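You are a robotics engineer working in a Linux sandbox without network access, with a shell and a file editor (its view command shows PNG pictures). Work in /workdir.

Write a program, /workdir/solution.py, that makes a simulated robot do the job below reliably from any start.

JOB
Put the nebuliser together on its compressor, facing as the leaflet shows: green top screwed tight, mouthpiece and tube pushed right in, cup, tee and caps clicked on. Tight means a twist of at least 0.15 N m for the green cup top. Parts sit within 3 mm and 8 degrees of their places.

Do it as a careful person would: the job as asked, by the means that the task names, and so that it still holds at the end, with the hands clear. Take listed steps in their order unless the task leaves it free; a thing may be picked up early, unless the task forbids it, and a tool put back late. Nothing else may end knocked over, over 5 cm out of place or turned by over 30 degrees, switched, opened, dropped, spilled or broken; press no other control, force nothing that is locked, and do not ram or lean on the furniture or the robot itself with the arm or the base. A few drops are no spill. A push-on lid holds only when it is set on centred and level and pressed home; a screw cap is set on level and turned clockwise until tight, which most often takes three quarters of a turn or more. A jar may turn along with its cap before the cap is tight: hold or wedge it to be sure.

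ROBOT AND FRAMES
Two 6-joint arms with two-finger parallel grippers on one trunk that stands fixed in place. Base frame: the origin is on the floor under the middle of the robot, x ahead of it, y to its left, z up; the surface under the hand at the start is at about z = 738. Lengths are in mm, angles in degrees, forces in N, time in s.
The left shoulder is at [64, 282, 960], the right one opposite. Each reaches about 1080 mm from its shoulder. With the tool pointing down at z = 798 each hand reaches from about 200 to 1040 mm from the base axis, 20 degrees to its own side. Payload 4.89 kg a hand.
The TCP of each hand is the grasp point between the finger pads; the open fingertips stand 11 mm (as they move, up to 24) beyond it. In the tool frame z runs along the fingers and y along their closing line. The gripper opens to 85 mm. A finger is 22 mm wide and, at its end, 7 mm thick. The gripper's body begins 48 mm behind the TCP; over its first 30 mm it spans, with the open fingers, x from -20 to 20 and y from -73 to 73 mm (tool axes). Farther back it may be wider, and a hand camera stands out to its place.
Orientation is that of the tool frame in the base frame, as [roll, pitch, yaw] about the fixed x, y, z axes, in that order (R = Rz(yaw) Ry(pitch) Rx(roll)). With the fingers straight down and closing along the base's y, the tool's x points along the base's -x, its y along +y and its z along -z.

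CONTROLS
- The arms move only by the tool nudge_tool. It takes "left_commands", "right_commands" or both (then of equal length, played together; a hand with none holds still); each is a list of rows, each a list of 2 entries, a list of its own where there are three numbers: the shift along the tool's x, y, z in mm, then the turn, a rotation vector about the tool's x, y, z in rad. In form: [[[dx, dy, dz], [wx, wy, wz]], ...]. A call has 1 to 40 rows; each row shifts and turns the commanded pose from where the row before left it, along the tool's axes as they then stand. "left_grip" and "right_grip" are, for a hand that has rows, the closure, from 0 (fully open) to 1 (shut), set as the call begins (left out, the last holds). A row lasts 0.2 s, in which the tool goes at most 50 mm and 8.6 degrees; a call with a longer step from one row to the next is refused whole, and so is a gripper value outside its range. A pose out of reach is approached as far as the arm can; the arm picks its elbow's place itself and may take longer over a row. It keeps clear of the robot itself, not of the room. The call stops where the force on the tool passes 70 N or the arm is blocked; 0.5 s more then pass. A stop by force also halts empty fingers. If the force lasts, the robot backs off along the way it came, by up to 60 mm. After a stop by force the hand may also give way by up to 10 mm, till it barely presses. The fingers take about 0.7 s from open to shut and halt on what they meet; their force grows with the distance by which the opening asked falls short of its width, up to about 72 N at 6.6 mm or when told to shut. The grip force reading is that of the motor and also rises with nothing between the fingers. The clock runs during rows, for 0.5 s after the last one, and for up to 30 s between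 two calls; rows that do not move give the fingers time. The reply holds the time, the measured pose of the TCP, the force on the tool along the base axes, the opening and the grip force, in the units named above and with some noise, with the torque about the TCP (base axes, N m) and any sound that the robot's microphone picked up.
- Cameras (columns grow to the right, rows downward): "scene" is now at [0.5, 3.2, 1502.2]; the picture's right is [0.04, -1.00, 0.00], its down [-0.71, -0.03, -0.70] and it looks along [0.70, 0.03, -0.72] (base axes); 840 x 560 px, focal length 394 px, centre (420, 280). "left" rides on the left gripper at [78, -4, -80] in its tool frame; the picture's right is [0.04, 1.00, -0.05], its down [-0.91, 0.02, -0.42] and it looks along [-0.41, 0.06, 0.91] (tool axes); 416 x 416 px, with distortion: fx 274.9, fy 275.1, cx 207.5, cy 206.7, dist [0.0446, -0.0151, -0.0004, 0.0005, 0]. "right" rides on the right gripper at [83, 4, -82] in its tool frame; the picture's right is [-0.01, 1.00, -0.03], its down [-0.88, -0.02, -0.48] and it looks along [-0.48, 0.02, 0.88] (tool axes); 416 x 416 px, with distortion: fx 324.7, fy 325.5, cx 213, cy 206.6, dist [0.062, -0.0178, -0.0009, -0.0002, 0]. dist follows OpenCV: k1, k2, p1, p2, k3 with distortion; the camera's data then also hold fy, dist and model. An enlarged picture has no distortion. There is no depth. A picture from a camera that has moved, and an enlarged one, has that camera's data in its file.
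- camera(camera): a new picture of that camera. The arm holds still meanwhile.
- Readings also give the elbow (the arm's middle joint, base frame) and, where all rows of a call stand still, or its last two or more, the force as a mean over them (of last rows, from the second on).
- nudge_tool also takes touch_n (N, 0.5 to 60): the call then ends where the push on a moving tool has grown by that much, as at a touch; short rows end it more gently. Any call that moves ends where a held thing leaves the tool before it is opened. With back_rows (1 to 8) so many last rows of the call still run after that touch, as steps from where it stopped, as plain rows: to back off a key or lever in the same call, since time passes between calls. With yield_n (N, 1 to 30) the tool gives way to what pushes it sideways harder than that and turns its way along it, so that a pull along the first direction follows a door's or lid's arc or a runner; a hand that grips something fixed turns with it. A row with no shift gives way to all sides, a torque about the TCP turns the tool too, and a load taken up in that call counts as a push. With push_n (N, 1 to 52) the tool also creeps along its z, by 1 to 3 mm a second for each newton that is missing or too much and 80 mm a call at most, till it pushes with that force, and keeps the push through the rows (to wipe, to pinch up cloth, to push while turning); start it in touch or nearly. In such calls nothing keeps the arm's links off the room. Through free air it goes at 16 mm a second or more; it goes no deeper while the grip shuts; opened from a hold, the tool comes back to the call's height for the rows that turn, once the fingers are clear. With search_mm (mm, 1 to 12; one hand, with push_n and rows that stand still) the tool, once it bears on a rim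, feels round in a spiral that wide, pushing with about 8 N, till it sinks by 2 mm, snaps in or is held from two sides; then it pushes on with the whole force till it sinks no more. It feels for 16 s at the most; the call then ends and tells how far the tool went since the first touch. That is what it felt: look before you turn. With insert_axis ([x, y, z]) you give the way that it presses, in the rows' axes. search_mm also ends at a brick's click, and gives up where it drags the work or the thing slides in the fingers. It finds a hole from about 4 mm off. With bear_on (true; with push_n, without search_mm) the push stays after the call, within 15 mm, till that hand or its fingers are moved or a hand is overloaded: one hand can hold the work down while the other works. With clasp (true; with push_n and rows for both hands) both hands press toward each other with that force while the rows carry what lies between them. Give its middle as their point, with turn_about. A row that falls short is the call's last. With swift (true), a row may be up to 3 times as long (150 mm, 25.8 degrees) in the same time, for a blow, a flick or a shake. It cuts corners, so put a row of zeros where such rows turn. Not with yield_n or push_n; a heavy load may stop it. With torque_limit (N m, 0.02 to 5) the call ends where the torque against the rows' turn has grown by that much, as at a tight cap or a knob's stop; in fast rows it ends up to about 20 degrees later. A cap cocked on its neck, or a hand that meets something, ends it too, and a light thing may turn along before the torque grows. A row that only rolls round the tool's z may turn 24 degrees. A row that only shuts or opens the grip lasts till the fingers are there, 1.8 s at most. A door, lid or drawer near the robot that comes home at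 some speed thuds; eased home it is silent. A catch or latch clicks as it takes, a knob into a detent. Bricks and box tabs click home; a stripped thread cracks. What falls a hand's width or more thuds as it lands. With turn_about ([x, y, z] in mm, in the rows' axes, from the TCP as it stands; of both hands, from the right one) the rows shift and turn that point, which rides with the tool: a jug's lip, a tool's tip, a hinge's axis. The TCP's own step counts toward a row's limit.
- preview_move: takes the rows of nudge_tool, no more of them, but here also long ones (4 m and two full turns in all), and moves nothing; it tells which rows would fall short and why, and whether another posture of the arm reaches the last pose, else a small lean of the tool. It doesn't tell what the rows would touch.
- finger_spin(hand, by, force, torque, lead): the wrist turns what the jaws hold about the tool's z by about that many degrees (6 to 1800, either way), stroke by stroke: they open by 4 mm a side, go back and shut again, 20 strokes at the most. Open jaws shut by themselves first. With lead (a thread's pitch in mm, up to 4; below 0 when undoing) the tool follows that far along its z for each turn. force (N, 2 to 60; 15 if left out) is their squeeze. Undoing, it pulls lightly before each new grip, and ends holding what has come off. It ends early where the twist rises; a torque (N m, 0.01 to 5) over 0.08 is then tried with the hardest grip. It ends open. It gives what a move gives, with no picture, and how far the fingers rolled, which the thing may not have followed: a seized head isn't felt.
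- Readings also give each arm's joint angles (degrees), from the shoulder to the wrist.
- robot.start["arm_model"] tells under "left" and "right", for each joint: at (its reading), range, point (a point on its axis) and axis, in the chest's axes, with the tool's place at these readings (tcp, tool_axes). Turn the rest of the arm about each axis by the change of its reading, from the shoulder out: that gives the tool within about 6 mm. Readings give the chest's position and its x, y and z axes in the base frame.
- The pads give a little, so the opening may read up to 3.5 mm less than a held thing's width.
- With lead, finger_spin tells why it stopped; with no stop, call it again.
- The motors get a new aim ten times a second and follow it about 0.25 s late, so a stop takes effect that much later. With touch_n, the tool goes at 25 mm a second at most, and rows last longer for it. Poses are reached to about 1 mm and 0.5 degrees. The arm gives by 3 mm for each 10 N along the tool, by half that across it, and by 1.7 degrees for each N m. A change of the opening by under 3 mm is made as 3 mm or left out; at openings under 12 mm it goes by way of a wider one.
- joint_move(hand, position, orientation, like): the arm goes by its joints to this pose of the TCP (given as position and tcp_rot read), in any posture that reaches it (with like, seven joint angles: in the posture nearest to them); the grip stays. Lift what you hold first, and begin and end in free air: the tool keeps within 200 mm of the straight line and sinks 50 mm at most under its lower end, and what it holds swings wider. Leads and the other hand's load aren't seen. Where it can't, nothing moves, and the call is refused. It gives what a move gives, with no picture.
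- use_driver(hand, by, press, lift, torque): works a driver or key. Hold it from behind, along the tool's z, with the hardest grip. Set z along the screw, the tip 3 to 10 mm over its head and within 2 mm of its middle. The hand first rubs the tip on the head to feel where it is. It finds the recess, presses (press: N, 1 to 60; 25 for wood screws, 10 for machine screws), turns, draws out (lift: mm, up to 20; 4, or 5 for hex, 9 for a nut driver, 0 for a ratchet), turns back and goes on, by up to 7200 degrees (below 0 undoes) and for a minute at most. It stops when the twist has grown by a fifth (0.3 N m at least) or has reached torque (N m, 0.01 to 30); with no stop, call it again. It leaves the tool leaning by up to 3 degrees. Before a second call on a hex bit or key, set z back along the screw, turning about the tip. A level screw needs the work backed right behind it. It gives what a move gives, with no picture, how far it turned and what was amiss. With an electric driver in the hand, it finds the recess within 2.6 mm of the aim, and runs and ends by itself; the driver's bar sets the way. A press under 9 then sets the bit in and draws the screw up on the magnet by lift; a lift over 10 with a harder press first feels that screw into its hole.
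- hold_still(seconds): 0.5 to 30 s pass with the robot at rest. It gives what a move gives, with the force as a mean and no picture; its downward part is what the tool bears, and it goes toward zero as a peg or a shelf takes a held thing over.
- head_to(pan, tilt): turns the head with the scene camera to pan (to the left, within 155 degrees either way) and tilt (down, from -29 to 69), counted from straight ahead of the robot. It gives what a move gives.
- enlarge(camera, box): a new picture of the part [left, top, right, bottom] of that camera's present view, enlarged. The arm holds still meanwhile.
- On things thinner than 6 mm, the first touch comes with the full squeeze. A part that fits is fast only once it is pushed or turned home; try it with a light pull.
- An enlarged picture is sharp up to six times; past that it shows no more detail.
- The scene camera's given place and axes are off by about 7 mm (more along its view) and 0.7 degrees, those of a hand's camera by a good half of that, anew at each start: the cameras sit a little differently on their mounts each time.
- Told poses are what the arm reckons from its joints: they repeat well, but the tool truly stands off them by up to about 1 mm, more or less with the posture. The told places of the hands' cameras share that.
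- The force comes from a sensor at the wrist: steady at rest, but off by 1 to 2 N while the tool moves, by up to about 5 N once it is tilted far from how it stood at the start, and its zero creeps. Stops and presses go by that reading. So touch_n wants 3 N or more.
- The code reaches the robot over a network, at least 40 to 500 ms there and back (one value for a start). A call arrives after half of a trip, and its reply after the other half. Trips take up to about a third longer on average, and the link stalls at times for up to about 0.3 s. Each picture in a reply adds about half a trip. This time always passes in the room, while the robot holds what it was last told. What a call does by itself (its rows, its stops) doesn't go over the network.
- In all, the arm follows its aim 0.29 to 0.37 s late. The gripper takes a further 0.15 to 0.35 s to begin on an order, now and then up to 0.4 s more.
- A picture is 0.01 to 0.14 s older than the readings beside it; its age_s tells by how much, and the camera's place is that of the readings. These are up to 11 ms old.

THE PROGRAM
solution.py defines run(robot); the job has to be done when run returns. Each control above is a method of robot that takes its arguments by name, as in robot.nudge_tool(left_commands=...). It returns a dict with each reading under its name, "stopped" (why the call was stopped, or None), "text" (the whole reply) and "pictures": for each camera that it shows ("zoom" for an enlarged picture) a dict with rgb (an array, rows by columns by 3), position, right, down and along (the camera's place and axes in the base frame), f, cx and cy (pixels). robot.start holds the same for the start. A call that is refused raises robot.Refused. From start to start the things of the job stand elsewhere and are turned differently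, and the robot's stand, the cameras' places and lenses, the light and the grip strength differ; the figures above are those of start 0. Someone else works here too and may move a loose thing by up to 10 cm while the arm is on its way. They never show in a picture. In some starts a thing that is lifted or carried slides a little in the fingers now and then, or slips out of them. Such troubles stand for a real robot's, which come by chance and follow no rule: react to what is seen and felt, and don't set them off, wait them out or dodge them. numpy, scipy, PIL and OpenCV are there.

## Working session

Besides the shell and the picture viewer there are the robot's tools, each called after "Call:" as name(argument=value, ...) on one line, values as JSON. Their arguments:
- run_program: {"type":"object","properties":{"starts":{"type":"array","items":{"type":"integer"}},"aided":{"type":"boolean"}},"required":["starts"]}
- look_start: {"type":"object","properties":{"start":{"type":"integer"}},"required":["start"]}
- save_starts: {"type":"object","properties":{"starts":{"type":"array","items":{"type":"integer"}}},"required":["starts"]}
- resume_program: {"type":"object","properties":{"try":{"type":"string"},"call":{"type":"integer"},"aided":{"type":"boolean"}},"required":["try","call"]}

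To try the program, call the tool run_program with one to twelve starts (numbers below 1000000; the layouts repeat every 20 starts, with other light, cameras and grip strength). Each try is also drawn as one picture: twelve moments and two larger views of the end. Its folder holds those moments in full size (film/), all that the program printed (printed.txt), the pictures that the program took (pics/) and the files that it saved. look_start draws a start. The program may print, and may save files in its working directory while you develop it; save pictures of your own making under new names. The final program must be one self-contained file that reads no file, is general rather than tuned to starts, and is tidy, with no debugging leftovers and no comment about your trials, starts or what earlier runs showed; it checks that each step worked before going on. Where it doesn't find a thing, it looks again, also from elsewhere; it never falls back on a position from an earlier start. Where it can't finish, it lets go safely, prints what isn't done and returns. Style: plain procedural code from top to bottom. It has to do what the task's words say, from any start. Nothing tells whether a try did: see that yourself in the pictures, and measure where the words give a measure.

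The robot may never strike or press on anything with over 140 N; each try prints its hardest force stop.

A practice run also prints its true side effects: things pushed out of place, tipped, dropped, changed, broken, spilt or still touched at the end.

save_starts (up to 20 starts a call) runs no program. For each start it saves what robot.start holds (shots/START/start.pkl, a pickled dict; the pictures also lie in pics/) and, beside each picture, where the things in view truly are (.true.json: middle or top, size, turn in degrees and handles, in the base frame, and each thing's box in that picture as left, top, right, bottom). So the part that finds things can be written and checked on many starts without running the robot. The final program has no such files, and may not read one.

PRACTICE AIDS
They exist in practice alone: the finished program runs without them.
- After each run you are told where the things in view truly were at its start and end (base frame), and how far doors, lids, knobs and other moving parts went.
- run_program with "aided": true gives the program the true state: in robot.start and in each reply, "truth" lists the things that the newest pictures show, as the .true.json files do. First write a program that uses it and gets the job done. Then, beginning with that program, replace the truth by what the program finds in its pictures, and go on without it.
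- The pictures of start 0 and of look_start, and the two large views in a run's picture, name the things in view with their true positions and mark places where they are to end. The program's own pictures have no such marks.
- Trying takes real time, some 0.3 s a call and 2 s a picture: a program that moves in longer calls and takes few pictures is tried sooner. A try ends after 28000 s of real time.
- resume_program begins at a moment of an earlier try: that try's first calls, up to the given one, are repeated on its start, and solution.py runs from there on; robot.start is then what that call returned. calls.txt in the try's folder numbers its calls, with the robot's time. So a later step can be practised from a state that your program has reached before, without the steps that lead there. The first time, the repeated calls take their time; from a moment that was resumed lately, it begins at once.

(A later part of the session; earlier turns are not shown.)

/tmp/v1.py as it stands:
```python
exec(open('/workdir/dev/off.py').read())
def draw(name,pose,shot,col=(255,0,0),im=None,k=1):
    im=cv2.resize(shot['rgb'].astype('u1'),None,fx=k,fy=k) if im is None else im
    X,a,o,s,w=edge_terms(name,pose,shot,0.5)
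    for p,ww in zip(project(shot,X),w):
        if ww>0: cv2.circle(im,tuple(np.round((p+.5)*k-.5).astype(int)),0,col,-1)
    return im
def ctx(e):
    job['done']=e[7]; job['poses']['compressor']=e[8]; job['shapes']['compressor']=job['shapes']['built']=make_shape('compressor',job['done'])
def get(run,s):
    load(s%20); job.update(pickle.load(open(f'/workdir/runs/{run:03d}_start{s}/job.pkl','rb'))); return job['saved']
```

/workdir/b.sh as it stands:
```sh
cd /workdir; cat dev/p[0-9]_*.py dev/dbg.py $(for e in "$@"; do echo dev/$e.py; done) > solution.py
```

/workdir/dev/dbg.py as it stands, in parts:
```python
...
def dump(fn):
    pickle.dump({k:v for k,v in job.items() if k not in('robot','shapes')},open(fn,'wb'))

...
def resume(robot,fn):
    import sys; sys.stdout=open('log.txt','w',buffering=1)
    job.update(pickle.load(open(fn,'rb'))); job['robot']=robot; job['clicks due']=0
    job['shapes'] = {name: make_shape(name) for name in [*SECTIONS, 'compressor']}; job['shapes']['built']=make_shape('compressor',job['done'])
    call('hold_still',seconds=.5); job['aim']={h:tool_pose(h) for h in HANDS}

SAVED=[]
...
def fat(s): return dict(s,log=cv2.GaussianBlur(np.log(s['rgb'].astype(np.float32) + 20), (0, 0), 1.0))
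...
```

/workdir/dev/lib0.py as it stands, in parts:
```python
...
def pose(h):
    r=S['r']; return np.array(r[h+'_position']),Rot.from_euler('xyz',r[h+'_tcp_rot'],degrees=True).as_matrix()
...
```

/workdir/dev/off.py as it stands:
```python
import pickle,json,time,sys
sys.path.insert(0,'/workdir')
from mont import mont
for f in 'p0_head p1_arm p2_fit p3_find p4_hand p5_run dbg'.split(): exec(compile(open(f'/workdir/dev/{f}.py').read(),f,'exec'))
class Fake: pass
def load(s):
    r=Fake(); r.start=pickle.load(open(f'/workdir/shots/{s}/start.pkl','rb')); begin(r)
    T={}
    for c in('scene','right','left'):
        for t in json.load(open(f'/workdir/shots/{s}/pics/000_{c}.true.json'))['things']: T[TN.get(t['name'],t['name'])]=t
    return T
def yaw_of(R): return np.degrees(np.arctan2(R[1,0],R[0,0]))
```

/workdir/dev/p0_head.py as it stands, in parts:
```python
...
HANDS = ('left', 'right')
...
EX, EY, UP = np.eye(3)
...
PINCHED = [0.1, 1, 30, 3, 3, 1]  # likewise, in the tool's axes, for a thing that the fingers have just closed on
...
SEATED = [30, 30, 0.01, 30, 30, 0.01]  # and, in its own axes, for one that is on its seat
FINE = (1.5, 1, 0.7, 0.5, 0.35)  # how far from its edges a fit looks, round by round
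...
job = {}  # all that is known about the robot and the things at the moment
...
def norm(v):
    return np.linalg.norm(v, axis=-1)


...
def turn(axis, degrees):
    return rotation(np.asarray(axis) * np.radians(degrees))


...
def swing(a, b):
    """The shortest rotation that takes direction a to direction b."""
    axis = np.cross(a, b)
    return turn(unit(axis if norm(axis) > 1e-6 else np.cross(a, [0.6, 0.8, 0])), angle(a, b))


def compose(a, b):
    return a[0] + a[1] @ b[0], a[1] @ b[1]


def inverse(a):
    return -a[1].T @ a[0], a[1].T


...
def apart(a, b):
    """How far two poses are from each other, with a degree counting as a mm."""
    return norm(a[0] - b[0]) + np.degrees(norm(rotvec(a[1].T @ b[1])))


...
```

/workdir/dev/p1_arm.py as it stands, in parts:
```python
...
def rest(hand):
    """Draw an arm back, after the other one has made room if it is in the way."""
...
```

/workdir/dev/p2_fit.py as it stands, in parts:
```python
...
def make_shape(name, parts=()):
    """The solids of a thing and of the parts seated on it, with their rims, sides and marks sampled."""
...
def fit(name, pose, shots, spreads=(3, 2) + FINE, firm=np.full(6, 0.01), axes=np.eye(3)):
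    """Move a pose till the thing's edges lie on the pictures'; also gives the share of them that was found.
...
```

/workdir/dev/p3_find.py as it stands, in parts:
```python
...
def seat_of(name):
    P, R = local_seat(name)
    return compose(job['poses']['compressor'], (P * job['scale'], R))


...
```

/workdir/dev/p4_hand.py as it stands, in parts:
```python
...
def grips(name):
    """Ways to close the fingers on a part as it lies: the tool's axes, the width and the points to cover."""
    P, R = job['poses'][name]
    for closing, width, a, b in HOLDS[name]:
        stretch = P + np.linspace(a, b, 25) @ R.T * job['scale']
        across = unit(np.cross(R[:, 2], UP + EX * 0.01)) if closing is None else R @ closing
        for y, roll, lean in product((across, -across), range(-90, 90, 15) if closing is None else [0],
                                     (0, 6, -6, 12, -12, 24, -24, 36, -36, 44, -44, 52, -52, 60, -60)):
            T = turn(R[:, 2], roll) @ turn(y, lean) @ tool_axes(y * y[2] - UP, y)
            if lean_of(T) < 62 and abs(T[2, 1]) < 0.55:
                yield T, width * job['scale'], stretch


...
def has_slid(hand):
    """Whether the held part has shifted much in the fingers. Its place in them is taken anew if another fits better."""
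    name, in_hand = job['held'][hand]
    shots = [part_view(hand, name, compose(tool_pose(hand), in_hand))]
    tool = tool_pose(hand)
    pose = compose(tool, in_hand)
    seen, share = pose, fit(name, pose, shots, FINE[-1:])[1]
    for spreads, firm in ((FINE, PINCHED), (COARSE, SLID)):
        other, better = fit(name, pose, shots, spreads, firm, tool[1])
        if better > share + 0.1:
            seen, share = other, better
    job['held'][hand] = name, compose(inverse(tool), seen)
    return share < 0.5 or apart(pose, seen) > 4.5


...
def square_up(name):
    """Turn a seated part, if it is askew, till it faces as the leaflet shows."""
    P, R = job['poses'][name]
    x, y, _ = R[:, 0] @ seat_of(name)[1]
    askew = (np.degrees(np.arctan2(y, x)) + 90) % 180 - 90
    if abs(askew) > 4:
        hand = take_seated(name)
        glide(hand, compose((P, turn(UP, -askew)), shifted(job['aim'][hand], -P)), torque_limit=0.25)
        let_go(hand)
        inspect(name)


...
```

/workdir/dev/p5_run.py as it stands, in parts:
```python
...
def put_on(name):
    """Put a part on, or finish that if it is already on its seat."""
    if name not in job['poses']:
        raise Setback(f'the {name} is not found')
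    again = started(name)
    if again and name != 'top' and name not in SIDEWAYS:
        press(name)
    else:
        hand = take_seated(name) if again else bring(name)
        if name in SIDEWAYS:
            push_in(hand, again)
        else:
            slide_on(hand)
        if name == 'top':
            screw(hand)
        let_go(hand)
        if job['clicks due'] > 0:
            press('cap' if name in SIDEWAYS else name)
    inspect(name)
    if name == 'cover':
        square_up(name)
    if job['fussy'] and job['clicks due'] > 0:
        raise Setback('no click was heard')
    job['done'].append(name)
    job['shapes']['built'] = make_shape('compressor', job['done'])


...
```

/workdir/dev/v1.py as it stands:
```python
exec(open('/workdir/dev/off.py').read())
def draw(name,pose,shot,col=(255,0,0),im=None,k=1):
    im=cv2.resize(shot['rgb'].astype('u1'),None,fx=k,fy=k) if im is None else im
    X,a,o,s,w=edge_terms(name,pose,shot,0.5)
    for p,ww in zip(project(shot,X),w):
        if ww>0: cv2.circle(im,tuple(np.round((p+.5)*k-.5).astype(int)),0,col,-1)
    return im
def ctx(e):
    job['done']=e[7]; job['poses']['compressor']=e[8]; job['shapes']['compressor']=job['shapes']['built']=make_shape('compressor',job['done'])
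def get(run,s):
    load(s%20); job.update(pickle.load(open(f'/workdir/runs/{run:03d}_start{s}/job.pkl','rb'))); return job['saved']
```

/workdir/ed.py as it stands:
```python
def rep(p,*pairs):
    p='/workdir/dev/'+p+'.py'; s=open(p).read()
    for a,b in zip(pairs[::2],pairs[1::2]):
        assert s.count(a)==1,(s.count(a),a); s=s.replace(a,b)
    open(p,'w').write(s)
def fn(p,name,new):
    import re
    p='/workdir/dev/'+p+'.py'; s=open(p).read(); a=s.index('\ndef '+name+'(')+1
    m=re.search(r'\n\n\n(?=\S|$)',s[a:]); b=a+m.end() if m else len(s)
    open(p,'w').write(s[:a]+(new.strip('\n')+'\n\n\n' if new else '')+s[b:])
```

```bash
cd /workdir; cat dev/p3_find.py
```

```text
# ---------------------------------------------------------------- finding things

def overview():
    """One sharp picture of the whole table, joined from enlarged ones, with both arms drawn back."""
    for hand in HANDS:
        rest(hand)
    whole = call('camera', camera='scene')['pictures']['scene']
    left, top, width, height, zoom = 105, 165, 210, 140, 4
    rows = []
    for v in (top, top + height):
        tiles = []
        for u in (left, left + width, left + 2 * width):
            tile = call('enlarge', camera='scene', box=[u, v, u + width, v + height])['pictures']['zoom']['rgb']
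            tiles.append(tile * np.float32(whole['rgb'][v:v + height, u:u + width].mean() / tile.mean()))
        rows.append(np.hstack(tiles))
    rgb = np.vstack(rows)
    return as_shot('scene', dict(whole, rgb=rgb * (85 / np.median(rgb)), f=whole['f'] * zoom,
                                 cx=(whole['cx'] - left) * zoom, cy=(whole['cy'] - top) * zoom))


def covered(shot, solids):
    """The pixels that the hands and these blocks cover."""
    C, A = camera_pose(shot)
    mask = np.zeros(shot['rgb'].shape[:2], np.uint8)
    hands = [block(ball[:3], A, [0, 0, 0], ball[3] + 8) for ball in shot['balls'] if (ball[:3] - C) @ A[:, 2] > 45]
    corners = np.array([(x, y, z) for x in (-1, 1) for y in (-1, 1) for z in (-1, 1)])
    ring = np.array([turn(UP, a) @ EX for a in range(0, 360, 30)])
    for middle, axes, half, radius in hands + solids:
        points = middle + (corners[:, None] * half + ring * radius).reshape(-1, 3) @ axes.T
        cv2.fillConvexPoly(mask, cv2.convexHull(np.clip(project(shot, points), -9000, 9000).astype(np.int32)), 1)
    return mask


def on_table(points):
    """How far inside the table's edges points lie."""
    return -block_distance(job['table top'], points)


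def colour_at(shot, pixels):
    return sample(shot['log'], pixels) @ np.array([[1 / 3, 1, 0], [1 / 3, -1, -1], [1 / 3, 0, 1]], np.float32)


def plan_view(shot, height, solids=()):
    """A picture as seen from straight above on a level: each cell's colour against the table's, and if it is seen."""
    pixels = project(shot, GRID + UP * (job['table'] + height))
    inside = ((pixels > 1) & (pixels < np.array(shot['rgb'].shape[1::-1]) - 2)).all(-1)
    seen = inside & (sample(covered(shot, list(solids)), pixels) == 0)
    colour = colour_at(shot, pixels)
    if shot['camera'] not in job['table colour']:
        job['table colour'][shot['camera']] = np.median(colour[seen & (on_table(GRID) > 0)], axis=0)
    return colour - job['table colour'][shot['camera']], seen


def likeness(colour, name):
    """How well colours match a thing's; a deeper shade of its tint matches, too."""
    brightness, tint = COLOURS[name][0], np.array(COLOURS[name][1:])
    deeper = np.maximum(norm(colour[..., 1:]) / max(1.2 * norm(tint), 0.3), 1)[..., None]
    off = np.hypot((colour[..., 0] - brightness) / 0.3,
                   norm(colour[..., 1:] / deeper - tint) / (0.025 + 0.3 * norm(tint)))
    return np.exp(-off ** 2 / (2 if job['fussy'] else 5))


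def place_pattern(cells, patches, yaws, height):
    """The level pose in which patches (weight, x, y, half x, half y, rounding) gather most from cells, and how well."""
    reach = int(max(np.hypot(abs(x) + a, abs(y) + b) + r for _, x, y, a, b, r in patches) / CELL) + 1
    steps = np.arange(-reach, reach + 1) * CELL
    around = np.stack(np.meshgrid(steps, steps, 0, indexing='ij'), -1)[:, :, 0]
    pattern = sum(weight * (block_distance(block((x, y, 0), np.eye(3), (a, b, 1), r), around) < 0)
                  for weight, x, y, a, b, r in patches).astype(np.float32)
    results = []
    for yaw in yaws:
        turned = cv2.warpAffine(pattern, cv2.getRotationMatrix2D((reach, reach), float(yaw), 1), pattern.shape)
        sums = cv2.filter2D(cells.astype(np.float32), -1, turned, borderType=cv2.BORDER_CONSTANT)
        place = GRID.reshape(-1, 3)[sums.argmax()] + UP * (job['table'] + height)
        results.append(((place, turn(UP, yaw)), sums.max() / np.abs(pattern).sum()))
    return max(results, key=lambda result: result[1])


def contrast(shot, channel, enough, solids=()):
    """A plan view from -1 to 1 of where a cell has less or more of a colour than the cells round it."""
    colour, seen = plan_view(shot, 0, solids)
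    near, wide = (ndimage.gaussian_filter(colour[..., channel], blur / CELL) for blur in (3, 14))
    return np.clip((near - wide) / enough, -1, 1) * seen


def find_leaflet(shot):
    """The leaflet, from its bright foot on the table."""
    case = blocks_of('compressor', job['poses']['compressor'])[:1] if 'compressor' in job['poses'] else []
    (P, R), match = place_pattern(contrast(shot, 0, 0.06, grown(case, 8)) * (on_table(GRID) > 40),
                                  [(1, 6, 0, 6, 205, 0), (-1, -10, 0, 10, 205, 0)], range(-20, 21), 0)
    if match > 0.35:
        R = R @ turn(EY, 35)
        job['room']['leaflet'] = block(P + R @ [2, 0, 158], R, [4, 210, 162])


def find_room(shot):
    """The table, which is bluer than all round it, the walls beside it, the potted plant and the leaflet."""
    patches = [(sign, 0, 612 - 12 * sign, 400, 11, 0) for sign in (1, -1)]
    patches += [(sign / 3, 0, 20 * sign - 625, 400, 19, 0) for sign in (1, -1)]
    patches += [(sign, 12 * sign - 428, 0, 11, 550, 0) for sign in (1, -1)]
    (P, R), _ = place_pattern(contrast(shot, 2, 0.008), patches, range(-15, 16), 0)
    job['table top'] = block(P, R, [425, 612, 2000])
    job['room']['table'] = block(P - UP * 50, R, [1500, 1500, 50])
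    job['room']['side wall'] = block(P + R @ [0, 712, 0], R, [1500, 100, 900])
    job['room']['back wall'] = block(P + R @ [525, 0, 0], R, [100, 1500, 900])
    colour, seen = plan_view(shot, 30)
    (P, R), match = place_pattern((colour[..., 1] > 0.22) & seen & (on_table(GRID) > 0), [(1, 0, 0, 0, 0, 45)], [0], 30)
    if match > 0.35:
        job['room']['plant'] = block(P + UP * 90, R, [0, 0, 120], 62)
    job['room'].pop('leaflet', None)
    if not job['in place']:
        with suppress(Setback):
            move_compressor(spot_compressor(shot))
    find_leaflet(shot)


def spot_compressor(shot):
    """The compressor's pose from the dark marks on its white top."""
    s = job['scale']
    x, y = CASE_MIDDLE[:2] * s
    patches = [(1.5, x, y, 82 * s, 53 * s, 8), (-0.5, x, y, 98 * s, 69 * s, 8), (-3, 0, 0, 0, 0, 18 * s),
               (-6, *SOCKET_AT[:2] * s, 0, 0, 13 * s), (-1, -15 * s, 49 * s, 29 * s, 13 * s, 0)]
    height = 2 * CASE_HALF[2] * s
    colour, seen = plan_view(shot, height + 5)
    if 'leaflet' in job['room']:
        middle, axes, half, _ = job['room']['leaflet']
        depth, aside, _ = np.moveaxis((GRID + UP * job['table'] - middle) @ axes, -1, 0)
        seen &= (depth < 0) | (np.abs(aside) > half[1] + 40)
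    white = (colour[..., 0] > 0.22) & (colour[..., 1] - 0.5 * np.abs(colour[..., 2]) > -0.09)
    cells = np.where(white, 1, -1) * seen * (on_table(GRID) > 0)
    (P, R), match = place_pattern(cells, patches, range(0, 360, 3), height)
    if match < 0.3:
        raise Setback('the compressor is not seen')
    return P, R


def nearer_hand(point):
    return 'left' if point[1] > 0 else 'right'


def wide_view(point):
    hand = nearer_hand(point)
    rest(OTHER[hand])
    return look_from(hand, np.r_[point[:2], job['table']], 480, 0, -15, 400)


def lookouts():
    """Places to look down on for what the head doesn't see: round the compressor, then all over the table."""
    P, R = job['table top'][:2]
    places = [P + R @ [x, y, 0] for x in (120, -180) for y in (0, 330, -330)]
    if 'compressor' in job['poses']:
        return [on_compressor(*CASE_MIDDLE) + turn(UP, a) @ EX * 130 for a in (0, 90, -90)] + places
    return places


def search_compressor(scene):
    for point in [None] + lookouts():
        with suppress(Setback):
            return spot_compressor(scene if point is None else wide_view(point))
    raise Setback('the compressor is not found')


def find_compressor(scene):
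    """Find the compressor, and take pictures of its top from all round with both hands' cameras."""
    move_compressor(search_compressor(scene))
    shots = []
    for hand in HANDS:
        rest(OTHER[hand])
        move_compressor(spot_compressor(look_from(hand, on_compressor(25, 25, 0), 420, 0, -20, 380)))
        shots.append(close_up(hand, on_compressor(25, 25, 0), 210))
        shots += [look_from(hand, on_compressor(25, 25, 0), 190, *view)
                  for view in ((-80, -10, 170), (0, 30, 190), (80, 15, 330))]
        rest(hand)
    return shots


def measure_compressor(scene):
    """Measure the compressor, which also gives the kit's scale, the table's height and the hand cameras' errors."""
    job['scale'], job['camera error'] = 1.0, {camera: np.zeros(6) for camera in job['lens']}
    spreads = [7] * 5 + [5] * 4 + [3] * 4 + [2, 2, 1.5, 1.5, 1, 1, 0.7, 0.5, 0.4, 0.4]
    if calibrate(find_compressor(scene), spreads) < 0.5:
        raise Setback('the compressor is not measured well')
    job['table'], job['in place'] = on_compressor(0, 0, -2 * CASE_HALF[2])[2], True


def correct_head(scene):
    """Make the head's camera agree with the hands' on where the compressor is."""
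    C, A = camera_pose(scene)
    with suppress(Setback):
        error = swing(spot_compressor(scene)[0] - C, job['poses']['compressor'][0] - C)
        job['camera error']['scene'][3:] += rotvec(error) @ A


def edge_maps(shot, point, half):
    """How strong the edges are in eight directions round a point, at a pixel a mm."""
    per_mm = shot['f'] / norm(point - camera_pose(shot)[0])
    steps = np.arange(-half, half + 1) * per_mm
    pixels = project(shot, point) + np.stack(np.meshgrid(steps, steps), -1)
    down, right = np.gradient(sample(cv2.GaussianBlur(shot['log'], (0, 0), 0.4 * per_mm), pixels), axis=(0, 1))
    rise = np.array([norm(right * np.cos(a) + down * np.sin(a)) for a in np.arange(8) * np.pi / 8])
    rise = np.maximum(rise - 1.5 * np.roll(rise, 4, 0), 0)
    return ndimage.gaussian_filter(rise / (rise + 0.06), (0, 0.8, 0.8)), pixels[0, 0], per_mm


def points_of(name, pose):
    return job['shapes'][name]['rims'][:, 0] @ pose[1].T * job['scale'] + pose[0]


def set_on(name, R, point):
    """The pose of a part that rests with its middle over point."""
    P = point - middle_of(name, (0, R))
    return P + UP * (point[2] - points_of(name, (P, R))[:, 2].min()), R


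def resting_turns(name):
    every = {'tube': 5, 'mouthpiece': 8}.get(name, 12)
    for tip, roll in [(tip, 0) for tip in RESTING[name]] + [(90, roll) for roll in ROLLED.get(name, ())]:
        yaws = range(0, 360, every) if tip % 180 else range(0, 180, every) if name in FACING else [0]
        yield from (turn(UP, yaw) @ turn(EX, tip) @ turn(UP, roll) for yaw in yaws)


def colour_share(name, pose, shots):
    middle = middle_of(name, pose)
    points = middle + (points_of(name, pose) - middle) * 0.75
    return np.mean([likeness(colour_at(shot, project(shot, points)[None]) - job['table colour'][shot['camera']], name)
                    for shot in shots])


def recognise(name, shots, point, reach):
    """The pose of a part that rests within reach of point, and the share of its edges that the pictures show."""
    maps = [edge_maps(shot, point, int(reach + size_of(name)[0] + 25)) for shot in shots]
    steps = np.arange(-reach, reach + 1, 1.5)
    offsets = np.stack(np.meshgrid(steps, steps, (0, 4)[:len(shots)]), -1).reshape(-1, 3)
    guesses = []
    for R in resting_turns(name):
        P, score = set_on(name, R, point)[0], 0
        for shot, (strength, corner, per_mm) in zip(shots, maps):
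            X, T, weight = (a[::2] for a in outline(job['shapes'][name], (camera_pose(shot)[0] - P) @ R / job['scale']))
            X = X @ R.T * job['scale'] + P
            along = project(shot, X + T @ R.T) - project(shot, X)
            direction = np.round(np.arctan2(along[:, 0], -along[:, 1]) * 8 / np.pi).astype(int) % 8
            stride = [1, strength.shape[2]]
            cells = np.round((project(shot, X) - corner) / per_mm).astype(int) @ stride + direction * strength[0].size
            moves = np.round((project(shot, point + offsets) - project(shot, point)) / per_mm).astype(int) @ stride
            score = score + strength.take(moves[:, None] + cells, mode='clip') @ weight / (weight.sum() + 10)
        guesses.append((score.max(), (P + offsets[score.argmax()], R)))
    fits = [fit(name, pose, shots, firm=np.full(6, 0.01) if len(shots) > 1 else LEVEL)
            for _, pose in sorted(guesses, key=lambda guess: -guess[0])[:3 * len(shots)]]
    pose, share = max(fits, key=lambda result: result[1])
    return pose, share * min(colour_share(name, pose, shots) / 0.25, 1)


def candidates(name, shot):
    """The places on the table where a picture has edges and the part's colour, the likeliest first."""
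    length, radius = size_of(name)
    colour, seen = plan_view(shot, 14, grown(obstacles((name, 'rack', 'table', 'side wall', 'back wall')), 3))
    seen &= on_table(GRID) > 15
    edges = np.minimum(norm(np.concatenate(np.gradient(colour, axis=(0, 1)), -1)) / 0.1, 1) ** 2 * seen
    blur = 0.3 * np.sqrt(2 * radius * length) / CELL
    score = (ndimage.gaussian_filter(likeness(colour, name) * seen, blur)
             * np.minimum(ndimage.gaussian_filter(edges, blur), 0.5))
    for _ in range(6):
        point = GRID.reshape(-1, 3)[score.argmax()]
        if score.max() < 0.03:
            break
        score[norm(GRID - point) < length / 2 + 15] = 0
        yield point + UP * job['table']


def two_views(hand, point, width, lean=0):
    rest(OTHER[hand])
    first = look_from(hand, point, width, -50, lean, 190)
    return [first, look_from(hand, point, width, 45, lean, 190, [first])]


def foot_of(name, pose):
    return np.r_[middle_of(name, pose)[:2], points_of(name, pose)[:, 2].min()]


def straightened(name, pose):
    """A nearly upright pose made quite so."""
    axis = pose[1][:, 2]
    if abs(axis[2]) < 0.996:
        return pose
    R = swing(axis, UP * np.sign(axis[2])) @ pose[1]
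    return middle_of(name, pose) - middle_of(name, (0, R)), R


def examine(name, point, reach):
    """Look closely for a part near point, and note its pose if it is there."""
    length, radius = size_of(name)
    for hand in (nearer_hand(point), OTHER[nearer_hand(point)]):
        with suppress(Setback):
            shots = two_views(hand, point + UP * 15, np.hypot(length, 2 * radius) + 2 * reach + 15)
            pose, share = recognise(name, shots, point, reach)
            if share > 0.57:
                job['poses'][name] = straightened(name, pose)
            return share > 0.57
    return False


def locate(name, shot):
    sightings = sorted((recognise(name, [shot], point, 12 + size_of(name)[0] / 4) for point in candidates(name, shot)),
                       key=lambda sighting: -sighting[1])
    return any(share > 0.25 and examine(name, foot_of(name, pose), 18) for pose, share in sightings[:3])


def find_rack(scene):
    a, b = RACK_HALF[:2] * job['scale']
    patches = [(2, 0, 0, a, b, 0), (-1, 0, 0, a + 10, b + 10, 0)]
    colour, seen = plan_view(scene, 3)
    cells = np.where(likeness(colour, 'rack') > 0.3, 1, -1) * seen * (on_table(GRID) > 30)
    (P, R), match = place_pattern(cells, patches, range(0, 180, 2), 0)
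    if match < 0.25:
        return
    shots = two_views(nearer_hand(P), P, 220)
    guesses = [(P + UP * lift, R @ turn(UP, yaw)) for yaw, lift in ((0, 0), (180, 0), (0, RACK_HEIGHT - 3))]
    spreads = (12, 12, 8, 8, 5, 5, 3, 2, 1, 0.7, 0.5)
    (P, R), _ = max((fit('rack', pose, shots, spreads, LEVEL) for pose in guesses), key=lambda result: result[1])
    job['poses']['rack'] = (P + UP * 3, R @ turn(EX, 180)) if P[2] > job['table'] + 5 else (P, R)


def take_stock(scene):
    """Find each loose part, or make sure that it still lies where it did."""
    missing = []
    for name in (name for name in COLOURS if name in SEATS and name not in job['done']):
        if name in job['poses']:
            point = foot_of(name, job['poses'][name])
            if started(name) or recognise(name, [scene], point, 20)[1] > 0.55 or examine(name, point, 18):
                continue
            del job['poses'][name]
        if not locate(name, scene):
            missing.append(name)
    for point in lookouts():
        if missing:
            with suppress(Setback):
                shot = wide_view(point)
                missing = [name for name in missing if not locate(name, shot)]
    for name in missing:
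        examine(name, on_compressor(*CASE_MIDDLE[:2], 0), 85)


def on_compressor(*point):
    P, R = job['poses']['compressor']
    return P + R @ point * job['scale']


def move_compressor(pose):
    """Note a new pose of the compressor, and move what sits on it along."""
    for name in [name for name in SEATS if started(name)]:
        job['poses'][name] = compose(pose, compose(inverse(job['poses']['compressor']), job['poses'][name]))
    job['poses']['compressor'] = pose


def follow_compressor(shots):
    """Measure the compressor anew, together with what sits on it."""
    job['shapes']['compressor'] = make_shape('compressor', [name for name in SEATS if started(name)])
    pose, share = max((fit('compressor', job['poses']['compressor'], shots, spreads, LEVEL)
                       for spreads in (FINE, (3, 3, 2, 2) + FINE, COARSE)), key=lambda result: result[1])
    job['in place'] = share > 0.45
    if not job['in place']:
        raise Setback('the compressor is not where it was')
    move_compressor(pose)


def compressor_view(hand):
    """A picture of the compressor past the part that this hand holds."""
    shot = close_up(hand, on_compressor(25, 20, 25) if 'tee' not in job['done'] else on_compressor(10, 8, 70), 210)
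    return dict(shot, balls=np.vstack([shot['balls'], load_balls(hand, tool_pose(hand))]))


def seat_of(name):
    P, R = local_seat(name)
    return compose(job['poses']['compressor'], (P * job['scale'], R))


def on_seat(name, pose):
    P, R = compose(inverse(seat_of(name)), pose)
    return norm(P[:2]) < 4 and -12 < P[2] < SEATS[name][1] - 2 and angle(R[:, 2], UP) < 9


def started(name):
    """Whether a part sits on its seat, at least part of the way."""
    return name in job['done'] or name in job['poses'] and on_seat(name, job['poses'][name])
```

```bash
cd /workdir; cat > /tmp/v30.py <<'E'
exec(open('/workdir/dev/v1.py').read())
S=get(30,217)
ims=[]
for e in S:
    if e[0]=='fit' and e[2]=='mouthpiece':
        print(e[1],e[6],'%.2f'%e[4][1])
es=[e for e in S if e[0]=='fit' and e[2]=='mouthpiece']
seen=set()
for e in es:
    if e[6] in seen: continue
    seen.add(e[6]); ctx(e)
    for s in e[5]:
        ims.append(draw('mouthpiece',e[4][0],fat(s)))
while len(ims)%3: ims.append(ims[0]*0)
im=np.vstack([np.hstack(ims[i:i+3]) for i in range(0,len(ims),3)])
cv2.imwrite('/tmp/v30.png',im[...,::-1])
E
python /tmp/v30.py; grep -E "has_slid" runs/030_start217/log.txt | head
```

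```text
take 905.2 0.78
take 914.2 0.78
has_slid 919.2 0.51
has_slid 919.2 0.71
has_slid 919.2 0.68
has_slid 928.3 0.66
has_slid 928.3 0.72
has_slid 928.3 0.62
inspect 1013.5 0.77
inspect 1013.5 0.77
inspect 1013.5 0.76
   fit has_slid mouthpiece d [-0.3  0.1 -0.7] [ 1.8 -0.5 -0.1] 0.51 
   fit has_slid mouthpiece d [-1.4 -0.2  0.3] [-1.4  0.5  0.5] 0.71 
   fit has_slid mouthpiece d [-0.6  0.  -0.1] [-0.1  1.7  0.1] 0.68 
   fit has_slid mouthpiece d [0.3 0.4 0.2] [-2.5  0.5 -0.2] 0.66 
   fit has_slid mouthpiece d [0.4 0.5 0.1] [-1.6  0.2 -0. ] 0.72 
   fit has_slid mouthpiece d [  3.1  -0.3 -13.5] [-0.1 -7.3  0.3] 0.62 
   fit has_slid tube d [-0.1 -0.2  0.5] [ 0.  -0.2 -0.1] 0.50 
   fit has_slid tube d [ 1.3 -0.3 -0.6] [ 0.  -0.6 -0.1] 0.76 
   fit has_slid tube d [ 1.3 -0.2 -0.7] [ 0.  -0.5 -0.1] 0.76 
   fit has_slid tube d [-0.3 -0.   1. ] [-0.  -0.2  0.1] 0.72 
```

View /tmp/v30.png

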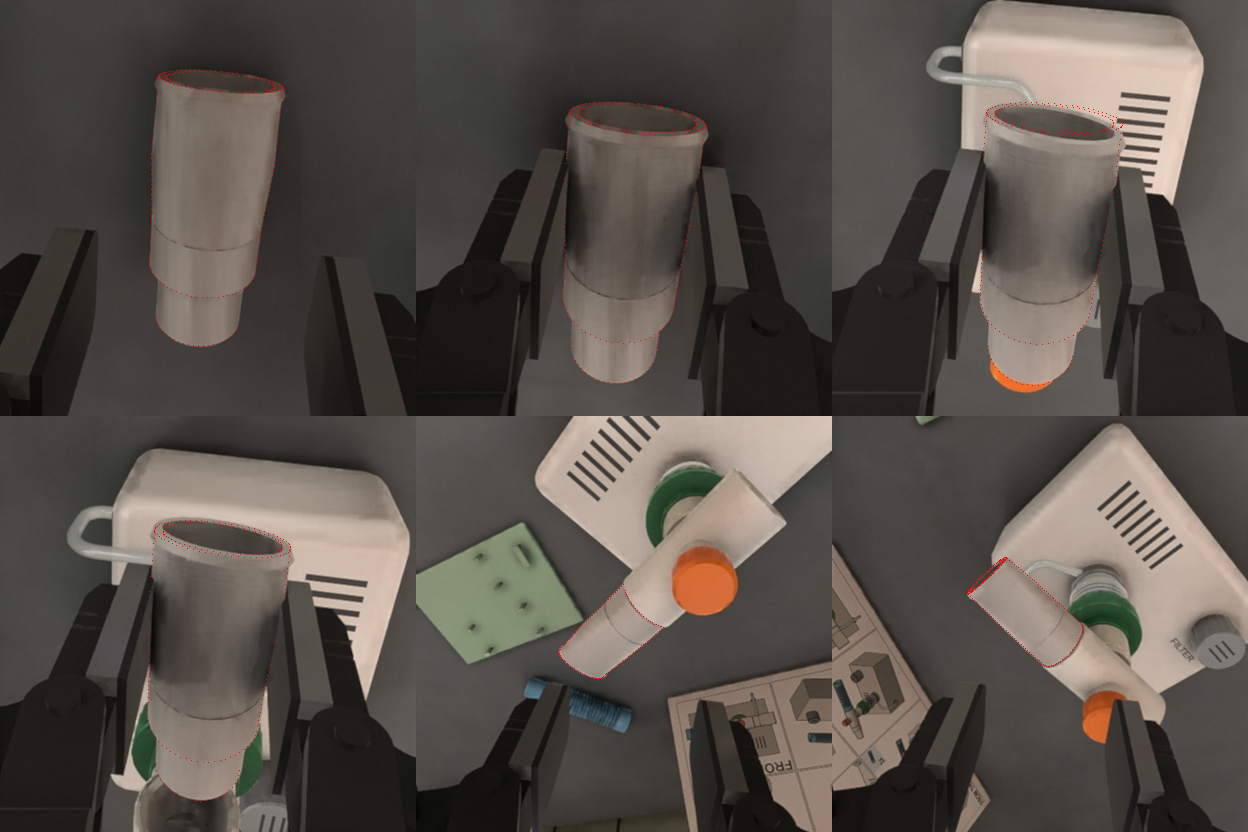

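```bash
cd /workdir; cat > /tmp/v31.py <<'E'
exec(open('/workdir/dev/v1.py').read())
for run,st in [(30,217),(26,201),(28,218),(28,220),(26,208),(26,209),(28,217),(26,200),(28,213),(26,207)]:
    S=get(run,st)
    es=[e for e in S if e[0]=='fit' and e[2]=='mouthpiece' and e[1] in('has_slid','inspect')]
    seen=set(); print(run,st)
    for e in es:
        if e[6] in seen: continue
        seen.add(e[6]); ctx(e)
        rl=lambda p: np.degrees(np.arcsin(p[1][2,0]))
        if e[1]=='inspect': print('   inspect believed %.1f seen %.1f'%(rl(e[3]),rl(e[4][0]))); continue
        shots=[fat(s) for s in e[5]]; A=e[9]; pose=e[3]
        o='   given %.1f %.2f'%(rl(pose),e[4][1])
        for nm,sp,firm,ax in (('PINCH',FINE,PINCHED,A),('roll',(2,)+FINE,[0.1,1,30,0.01,3,1],A),('SEATED',FINE*2,SEATED,pose[1]),('own',FINE*2,[1,1,.1,3,3,.01],pose[1])):
            p,sh=fit('mouthpiece',pose,shots,sp,firm,ax)
            o+=' | %s %.1f %.2f d%.1f'%(nm,rl(p),sh,norm(p[0]-pose[0]))
        print(o)
E
python /tmp/v31.py
```

```text
30 217
   given -0.0 0.51 | PINCH -1.5 0.71 d1.5 | roll -7.8 0.72 d1.4 | SEATED -8.0 0.73 d1.4 | own -8.0 0.73 d1.2
   given -0.1 0.66 | PINCH -1.7 0.72 d0.6 | roll -7.6 0.74 d0.8 | SEATED -7.7 0.74 d0.6 | own -7.8 0.74 d0.9
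   inspect believed 0.2 seen -8.5
26 201
   given 0.0 0.77 | PINCH 1.4 0.78 d0.2 | roll 5.8 0.78 d0.2 | SEATED 4.9 0.77 d0.2 | own 5.6 0.78 d0.9
   given 0.0 0.77 | PINCH 1.4 0.78 d0.2 | roll 6.0 0.78 d0.2 | SEATED 5.2 0.78 d0.1 | own 5.8 0.78 d1.0
   inspect believed 0.0 seen 4.5
28 218
   given -0.2 0.52 | PINCH -0.7 0.71 d1.2 | roll -5.9 0.72 d1.2 | SEATED -7.8 0.71 d1.0 | own -5.3 0.73 d1.6
   given -0.1 0.73 | PINCH -0.5 0.77 d0.5 | roll -2.8 0.77 d0.5 | SEATED -2.3 0.77 d0.5 | own -3.2 0.77 d0.5
   inspect believed -0.2 seen -4.4
28 220
   given -0.0 0.72 | PINCH -0.9 0.76 d0.4 | roll -5.1 0.76 d0.4 | SEATED -4.5 0.76 d0.3 | own -5.0 0.76 d0.3
   given 0.1 0.72 | PINCH -0.6 0.74 d0.6 | roll -4.8 0.75 d0.6 | SEATED -4.3 0.74 d0.4 | own -5.2 0.74 d0.8
   inspect believed 0.0 seen -4.9
26 208
   given 0.2 0.73 | PINCH -0.0 0.74 d0.4 | roll -2.2 0.75 d0.4 | SEATED -1.8 0.74 d0.3 | own -2.3 0.75 d0.4
   given 0.2 0.69 | PINCH 0.1 0.73 d0.5 | roll -1.2 0.73 d0.6 | SEATED -2.1 0.73 d0.4 | own -1.0 0.73 d0.6
   inspect believed -0.2 seen -2.5
26 209
   given 0.2 0.75 | PINCH -0.0 0.77 d0.4 | roll -0.9 0.77 d0.4 | SEATED -0.6 0.76 d0.3 | own -0.6 0.77 d0.4
   given 0.0 0.75 | PINCH -0.1 0.76 d0.5 | roll -0.5 0.76 d0.5 | SEATED -0.7 0.76 d0.3 | own -0.4 0.76 d0.6
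   inspect believed 0.0 seen -2.7
28 217
   given 0.1 0.43 | PINCH -0.6 0.48 d1.2 | roll -28.0 0.67 d2.4 | SEATED -30.3 0.65 d2.7 | own -29.3 0.69 d2.5
   given -0.1 0.45 | PINCH -0.5 0.49 d1.1 | roll -29.5 0.72 d2.5 | SEATED -29.3 0.69 d2.5 | own -29.7 0.71 d2.6
   given 0.1 0.75 | PINCH -0.6 0.80 d0.6 | roll -2.6 0.80 d0.6 | SEATED -2.3 0.80 d0.5 | own -2.8 0.80 d0.6
   given 0.1 0.77 | PINCH -0.5 0.81 d0.8 | roll -2.3 0.81 d0.7 | SEATED -1.7 0.81 d0.5 | own -2.6 0.81 d0.8
   inspect believed 0.2 seen -2.9
26 200
   given 0.2 0.69 | PINCH 0.0 0.73 d0.4 | roll -0.8 0.72 d0.4 | SEATED -0.7 0.72 d0.3 | own -0.6 0.73 d0.3
   given 0.2 0.71 | PINCH 0.1 0.74 d0.3 | roll -0.4 0.74 d0.3 | SEATED 0.2 0.74 d0.2 | own -0.5 0.75 d0.3
   inspect believed -0.1 seen -0.4
28 213
   given -0.1 0.70 | PINCH -0.3 0.76 d0.5 | roll -0.9 0.75 d0.5 | SEATED -0.8 0.75 d0.5 | own -0.9 0.77 d0.6
   given -0.1 0.73 | PINCH -0.1 0.77 d0.4 | roll -0.1 0.77 d0.4 | SEATED 0.1 0.77 d0.4 | own 0.0 0.77 d0.5
   inspect believed -0.1 seen -0.4
26 207
   given 0.0 0.64 | PINCH 0.2 0.75 d0.8 | roll -0.4 0.76 d0.7 | SEATED 3.6 0.76 d0.7 | own -6.3 0.75 d0.7
   given 0.5 0.73 | PINCH 0.3 0.75 d0.5 | roll 0.1 0.75 d0.5 | SEATED 0.3 0.75 d0.3 | own 0.1 0.75 d0.4
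   given 0.5 0.68 | PINCH 0.2 0.74 d0.7 | roll -0.2 0.74 d0.7 | SEATED 0.9 0.74 d0.5 | own -0.2 0.75 d0.7
   inspect believed 0.2 seen 0.2
```

```bash
cd /workdir; cat > /tmp/e.py <<'E'
exec(open('/workdir/ed.py').read())
rep('p4_hand',"""    job['held'][hand] = name, compose(inverse(tool), seen)
    return share < 0.5 or apart(pose, seen) > 4.5
""","""    slid = share < 0.5 or apart(pose, seen) > 4.5
    if name == 'mouthpiece':
        rolled = fit(name, seen, shots, FINE * 2, SEATED, seen[1])[0][1]
        seen = seen[0], swing(rolled[:, 2], seen[1][:, 2]) @ rolled
    job['held'][hand] = name, compose(inverse(tool), seen)
    return slid
""","""    P, R = job['poses'][name]
    x, y, _ = R[:, 0] @ seat_of(name)[1]
""","""    (P, R), axes = job['poses'][name], seat_of(name)[1]
    x, y, _ = R[:, 0] @ axes
""","compose((P, turn(UP, -askew)), shifted","compose((P, turn(axes[:, 2], -askew)), shifted")
rep('p5_run',"if name == 'cover':\n        square_up","if name in ('cover', 'mouthpiece'):\n        square_up")
E
python /tmp/e.py
cat > dev/e24.py <<'E'
def run(robot):
    resume(robot,'/workdir/runs/030_start217/job_mouthpiece.pkl')
    try:
        job['done'].remove('mouthpiece'); job['shapes']['built']=make_shape('compressor',job['done'])
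        square_up('mouthpiece')
        for h in HANDS: rest(h)
    finally: job['saved']=SAVED; dump('job.pkl')
E
sh b.sh e24
```

```text
(no output)
```

Call:
resume_program(try="030_start217", call=761)

```text
start 217: the program ran to its end; ended at 1054 s after 34 calls; force stops 0; side effects: none; picture: runs/031_start217/film.png
truly, at the start (base frame, mm): nebuliser compressor middle [685.0, 6.0, 794.0], turned 124.0 degrees; felt filter middle [857.0, 83.0, 759.0], turned 54.0 degrees; blue jet baffle middle [845.0, 133.0, 771.0], turned 112.0 degrees; mouthpiece middle [833.0, -57.0, 761.0], turned 83.0 degrees; ribbed tube middle [912.0, -176.0, 762.0], turned 51.0 degrees; filter cover middle [492.0, -2.0, 761.0], turned -145.0 degrees; nebuliser cup middle [710.0, 444.0, 768.0], turned 177.0 degrees; green cup top middle [566.0, 153.0, 768.0], turned 45.0 degrees; white tee piece middle [655.0, 226.0, 763.0], turned 65.0 degrees; orange valve cap middle [754.0, 258.0, 755.0], turned -163.0 degrees; drying rack middle [774.0, -216.0, 757.0], turned -81.0 degrees
truly, at the end (base frame, mm): nebuliser compressor middle [685.0, 6.0, 794.0], turned 122.0 degrees; mouthpiece middle [728.0, -52.0, 921.0], turned 123.0 degrees; ribbed tube middle [912.0, -176.0, 762.0], turned 51.0 degrees; filter cover middle [623.0, 39.0, 832.0], turned -58.0 degrees; nebuliser cup middle [702.0, -12.0, 853.0], turned 155.0 degrees; green cup top middle [702.0, -12.0, 887.0], turned 127.0 degrees; white tee piece middle [702.0, -12.0, 919.0], turned 123.0 degrees; orange valve cap middle [702.0, -12.0, 946.0], turned -174.0 degrees
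```

```bash
cd /workdir; cut -c1-170 runs/031_start217/log.txt; cat runs/031_start217/printed.txt
```

```text
  plan 4 mouthpiece seat right lean 9>9 tip [-0.  -7.5 38.2] room 8.0
   fit take mouthpiece d [ 0.7 -0.4  0.1] [ 0.  -0.2 -1.3] 0.71 
  grip mouthpiece 0.4 87.0
   fit take mouthpiece d [-0.1 -0.3 -0.4] [-1.8  0.7 -0.2] 0.70 
   fit follow_compressor compressor d [ 0.3 -0.3 -0. ] [0.  0.  0.2] 0.70 
   fit follow_compressor compressor d [ 0.3 -0.3 -0. ] [0.  0.  0.2] 0.70 
   fit follow_compressor compressor d [ 0.3 -0.3 -0. ] [0.  0.  0.2] 0.70 
   fit inspect mouthpiece d [ 0.5 -0.3 -0.1] [ 5.3 -6.3 -1.1] 0.73 [-0.1  0.   0.6] ax [ 0.2 -0.1] yaw 9.9
   fit inspect mouthpiece d [ 0.6 -0.5 -0.1] [ 5.3 -6.3 -1.1] 0.73 [-0.1  0.   0.6] ax [ 0.2 -0.1] yaw 9.9
   fit inspect mouthpiece d [ 0.1 -0.5 -1.8] [ 3.9 -7.6 -0.3] 0.74 [-1.2  2.1  0.4] ax [ 1.2 -1.9] yaw 9.9
```

```bash
cd /workdir; sed -i 's/get(30,217)/get(int(sys.argv[1]),int(sys.argv[2]))/; 1i import sys' /tmp/v30.py; python /tmp/v30.py 31 217; tail -36 runs/031_start217/calls.txt | cut -c1-100
```

```text
take 1022.0 0.71
take 1033.1 0.70
inspect 1044.5 0.73
inspect 1044.5 0.73
inspect 1044.5 0.74
760 1012.5 s nudge_tool
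761 1012.6 s enlarge
762 1013.9 s hold_still
763 1014.0 s preview_move
764 1014.1 s preview_move
765 1016.8 s nudge_tool
766 1018.1 s nudge_tool
767 1018.2 s preview_move
768 1021.1 s nudge_tool
769 1022.0 s nudge_tool
770 1022.1 s enlarge
771 1023.5 s nudge_tool
772 1026.2 s nudge_tool
773 1027.1 s nudge_tool
774 1028.0 s nudge_tool
775 1029.0 s nudge_tool
776 1029.8 s nudge_tool
777 1032.2 s nudge_tool
778 1033.1 s nudge_tool
779 1033.2 s enlarge
780 1034.4 s nudge_tool
781 1035.7 s nudge_tool
782 1037.4 s nudge_tool
783 1037.5 s preview_move
784 1037.6 s preview_move
785 1039.3 s nudge_tool
786 1040.2 s nudge_tool
787 1040.3 s enlarge
788 1040.4 s preview_move
789 1040.5 s preview_move
790 1043.7 s nudge_tool
791 1044.5 s nudge_tool
792 1044.6 s enlarge
793 1050.9 s preview_move
794 1051.0 s preview_move
795 1053.7 s nudge_tool
```

View /tmp/v30.png

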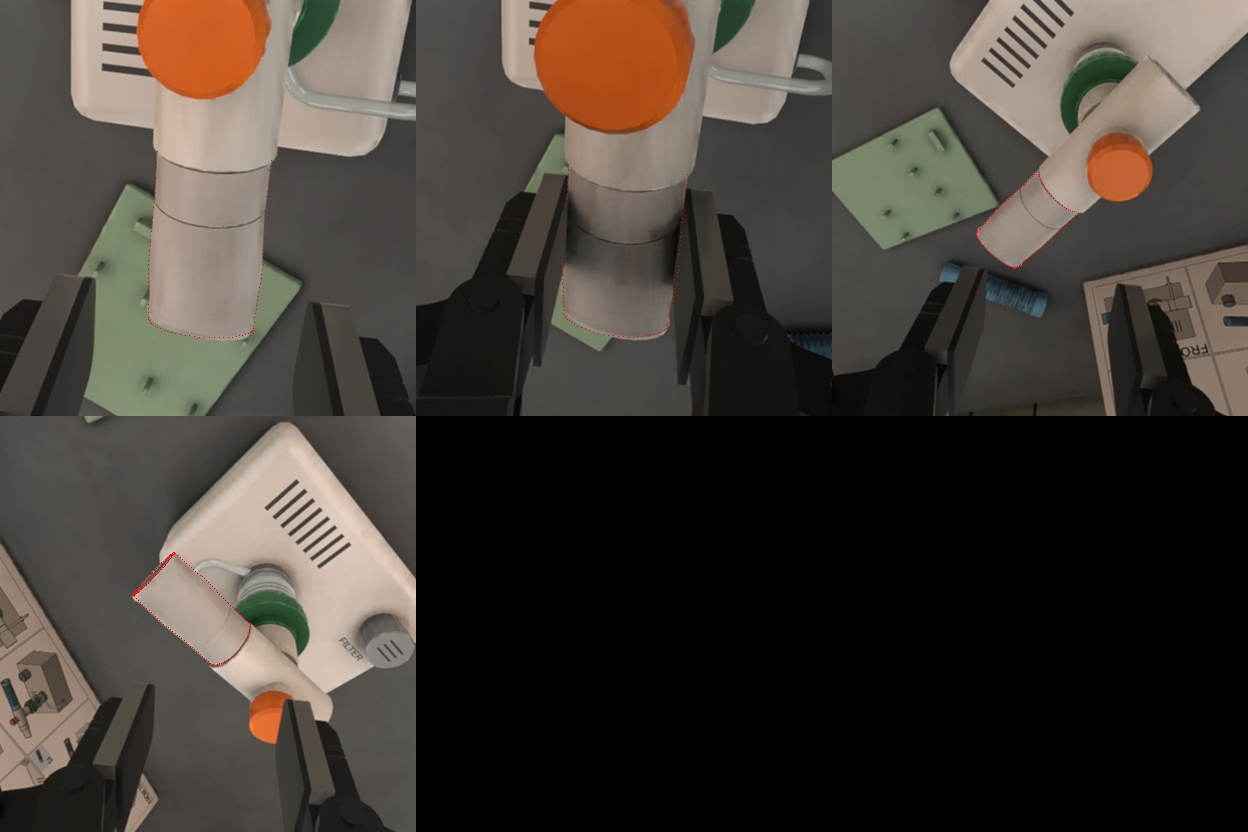

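```bash
cd /workdir; cat > /tmp/v32.py <<'E'
exec(open('/workdir/dev/v1.py').read())
import glob,re
for run,st in [(31,217),(30,217)]+[(26,s) for s in range(200,212)]+[(28,s) for s in range(213,223)]:
    S=get(run,st)
    es=[e for e in S if e[0]=='fit' and e[2]=='mouthpiece' and e[1] in('take','has_slid','inspect')]
    seen=set(); o=[]
    for e in es:
        if e[6] in seen: continue
        seen.add(e[6]); ctx(e)
        rl=lambda p: np.degrees(np.arcsin(p[1][2,0]))
        if e[1]=='inspect': o.append('INSP %.1f>%.1f'%(rl(e[3]),rl(e[4][0]))); continue
        shots=[fat(s) for s in e[5]]; A=e[9]; pose=e[4][0]
        p,sh=fit('mouthpiece',pose,shots,FINE*2,SEATED,pose[1])
        o.append('%s(%+.0f) %.1f>%.1f'%(e[1][:4],pose[1][:,2]@A[:,0],rl(pose),rl(p)))
    print(run,st,' '.join(o[-5:]))
E
python /tmp/v32.py
```

```text
31 217 take(-1) -8.5>1.5 take(-1) -6.7>0.6 INSP 1.5>9.8
30 217 take(+1) 1.3>1.2 take(+1) 1.1>0.7 has_(+1) 1.8>-8.2 has_(+1) -2.6>-7.7 INSP 0.2>-8.5
26 200 take(+1) 9.9>9.7 take(+1) 9.7>10.1 has_(+1) -0.0>-0.5 has_(+1) -0.1>-0.2 INSP -0.1>-0.4
26 201 take(-1) -5.0>0.8 take(-1) -3.5>0.7 has_(-1) 4.1>5.2 has_(-1) 4.3>5.5 INSP 0.0>4.5
26 202 take(-1) 0.5>0.6 take(-1) 0.5>0.5 has_(-1) -1.1>-1.9 has_(-1) -2.5>-2.5 INSP -0.0>-0.7
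26 203 take(+1) 2.7>0.9 take(+1) 2.4>-0.5 has_(+1) -1.3>-2.7 has_(+1) -0.4>-1.1 INSP -0.1>1.3
26 204 take(-1) 0.8>0.2 take(-1) 0.7>0.5 has_(-1) -0.7>-3.7 has_(-1) -0.3>-0.6 INSP -0.1>-0.7
26 205 has_(-1) 0.5>0.5 INSP 0.2>1.0 take(+1) 1.0>0.2 take(+1) 1.0>0.8 INSP 1.0>0.1
26 206 take(-1) 0.9>0.2 take(-1) 0.7>0.2 has_(-1) -0.9>-1.4 has_(-1) -0.0>-0.4 INSP 0.1>-1.1
26 207 take(-1) 22.2>21.8 take(-1) 22.0>21.6 has_(-1) 0.2>0.2 has_(-1) 0.7>0.1 INSP 0.2>0.2
26 208 take(+1) 1.3>1.8 take(+1) 1.2>1.1 has_(+1) -0.6>-1.6 has_(+1) -0.7>-1.7 INSP -0.2>-2.5
26 209 take(+1) 1.5>1.0 take(+1) 1.2>0.6 has_(+1) -0.6>-0.6 has_(+1) -0.4>-0.4 INSP 0.0>-2.7
26 210 take(+1) 7.4>5.3 take(+1) 7.2>6.7 has_(+1) -0.6>-0.5 has_(+1) -1.4>-2.0 INSP -0.2>-0.9
26 211 take(+1) 0.7>0.1 take(+1) 0.9>1.3 has_(+1) 0.8>1.6 has_(+1) -0.2>-0.1 INSP 0.1>-0.3
28 213 take(+1) 0.5>-0.9 take(+1) 0.4>0.6 has_(+1) -0.7>-1.0 has_(+1) -0.0>0.1 INSP -0.1>-0.4
28 214 take(+1) 0.2>1.2 take(+1) 0.6>1.9 has_(+1) -0.2>0.4 has_(+1) 0.6>1.3 INSP 0.1>1.4
28 215 take(+1) -0.7>-1.9 take(+1) -0.7>-1.0 has_(+1) -0.5>-0.6 has_(+1) -0.1>-0.1 INSP 0.0>-1.5
28 216 take(+1) -0.8>-1.3 take(+1) -0.9>-1.4 has_(+1) -0.3>-1.0 has_(+1) -0.3>-1.0 INSP -0.2>0.1
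28 217 take(+1) 22.6>22.3 take(+1) 22.9>23.4 has_(+1) -1.2>-2.2 has_(+1) -0.3>-1.9 INSP 0.2>-2.9
28 218 take(+1) 0.9>5.8 take(+1) 1.0>0.0 has_(+1) 1.2>-7.2 has_(+1) -1.8>-2.3 INSP -0.2>-4.4
28 219 take(+1) 1.5>0.3 take(+1) 1.4>1.5 has_(+1) 0.4>-0.4 has_(+1) -0.3>-0.4 INSP 0.0>-0.6
28 220 take(+1) 16.2>12.2 take(+1) 15.7>11.8 has_(+1) -2.5>-4.9 has_(+1) -1.7>-4.8 INSP 0.0>-4.9
28 221 take(-1) 0.9>0.2 take(-1) 0.7>-0.3 has_(-1) -1.7>-1.4 has_(-1) -0.2>-0.4 INSP -0.1>-1.3
28 222 take(-1) -0.7>-0.2 take(-1) -0.4>0.0 has_(-1) 0.8>1.0 has_(-1) -1.3>0.0 INSP 0.1>-0.1
```

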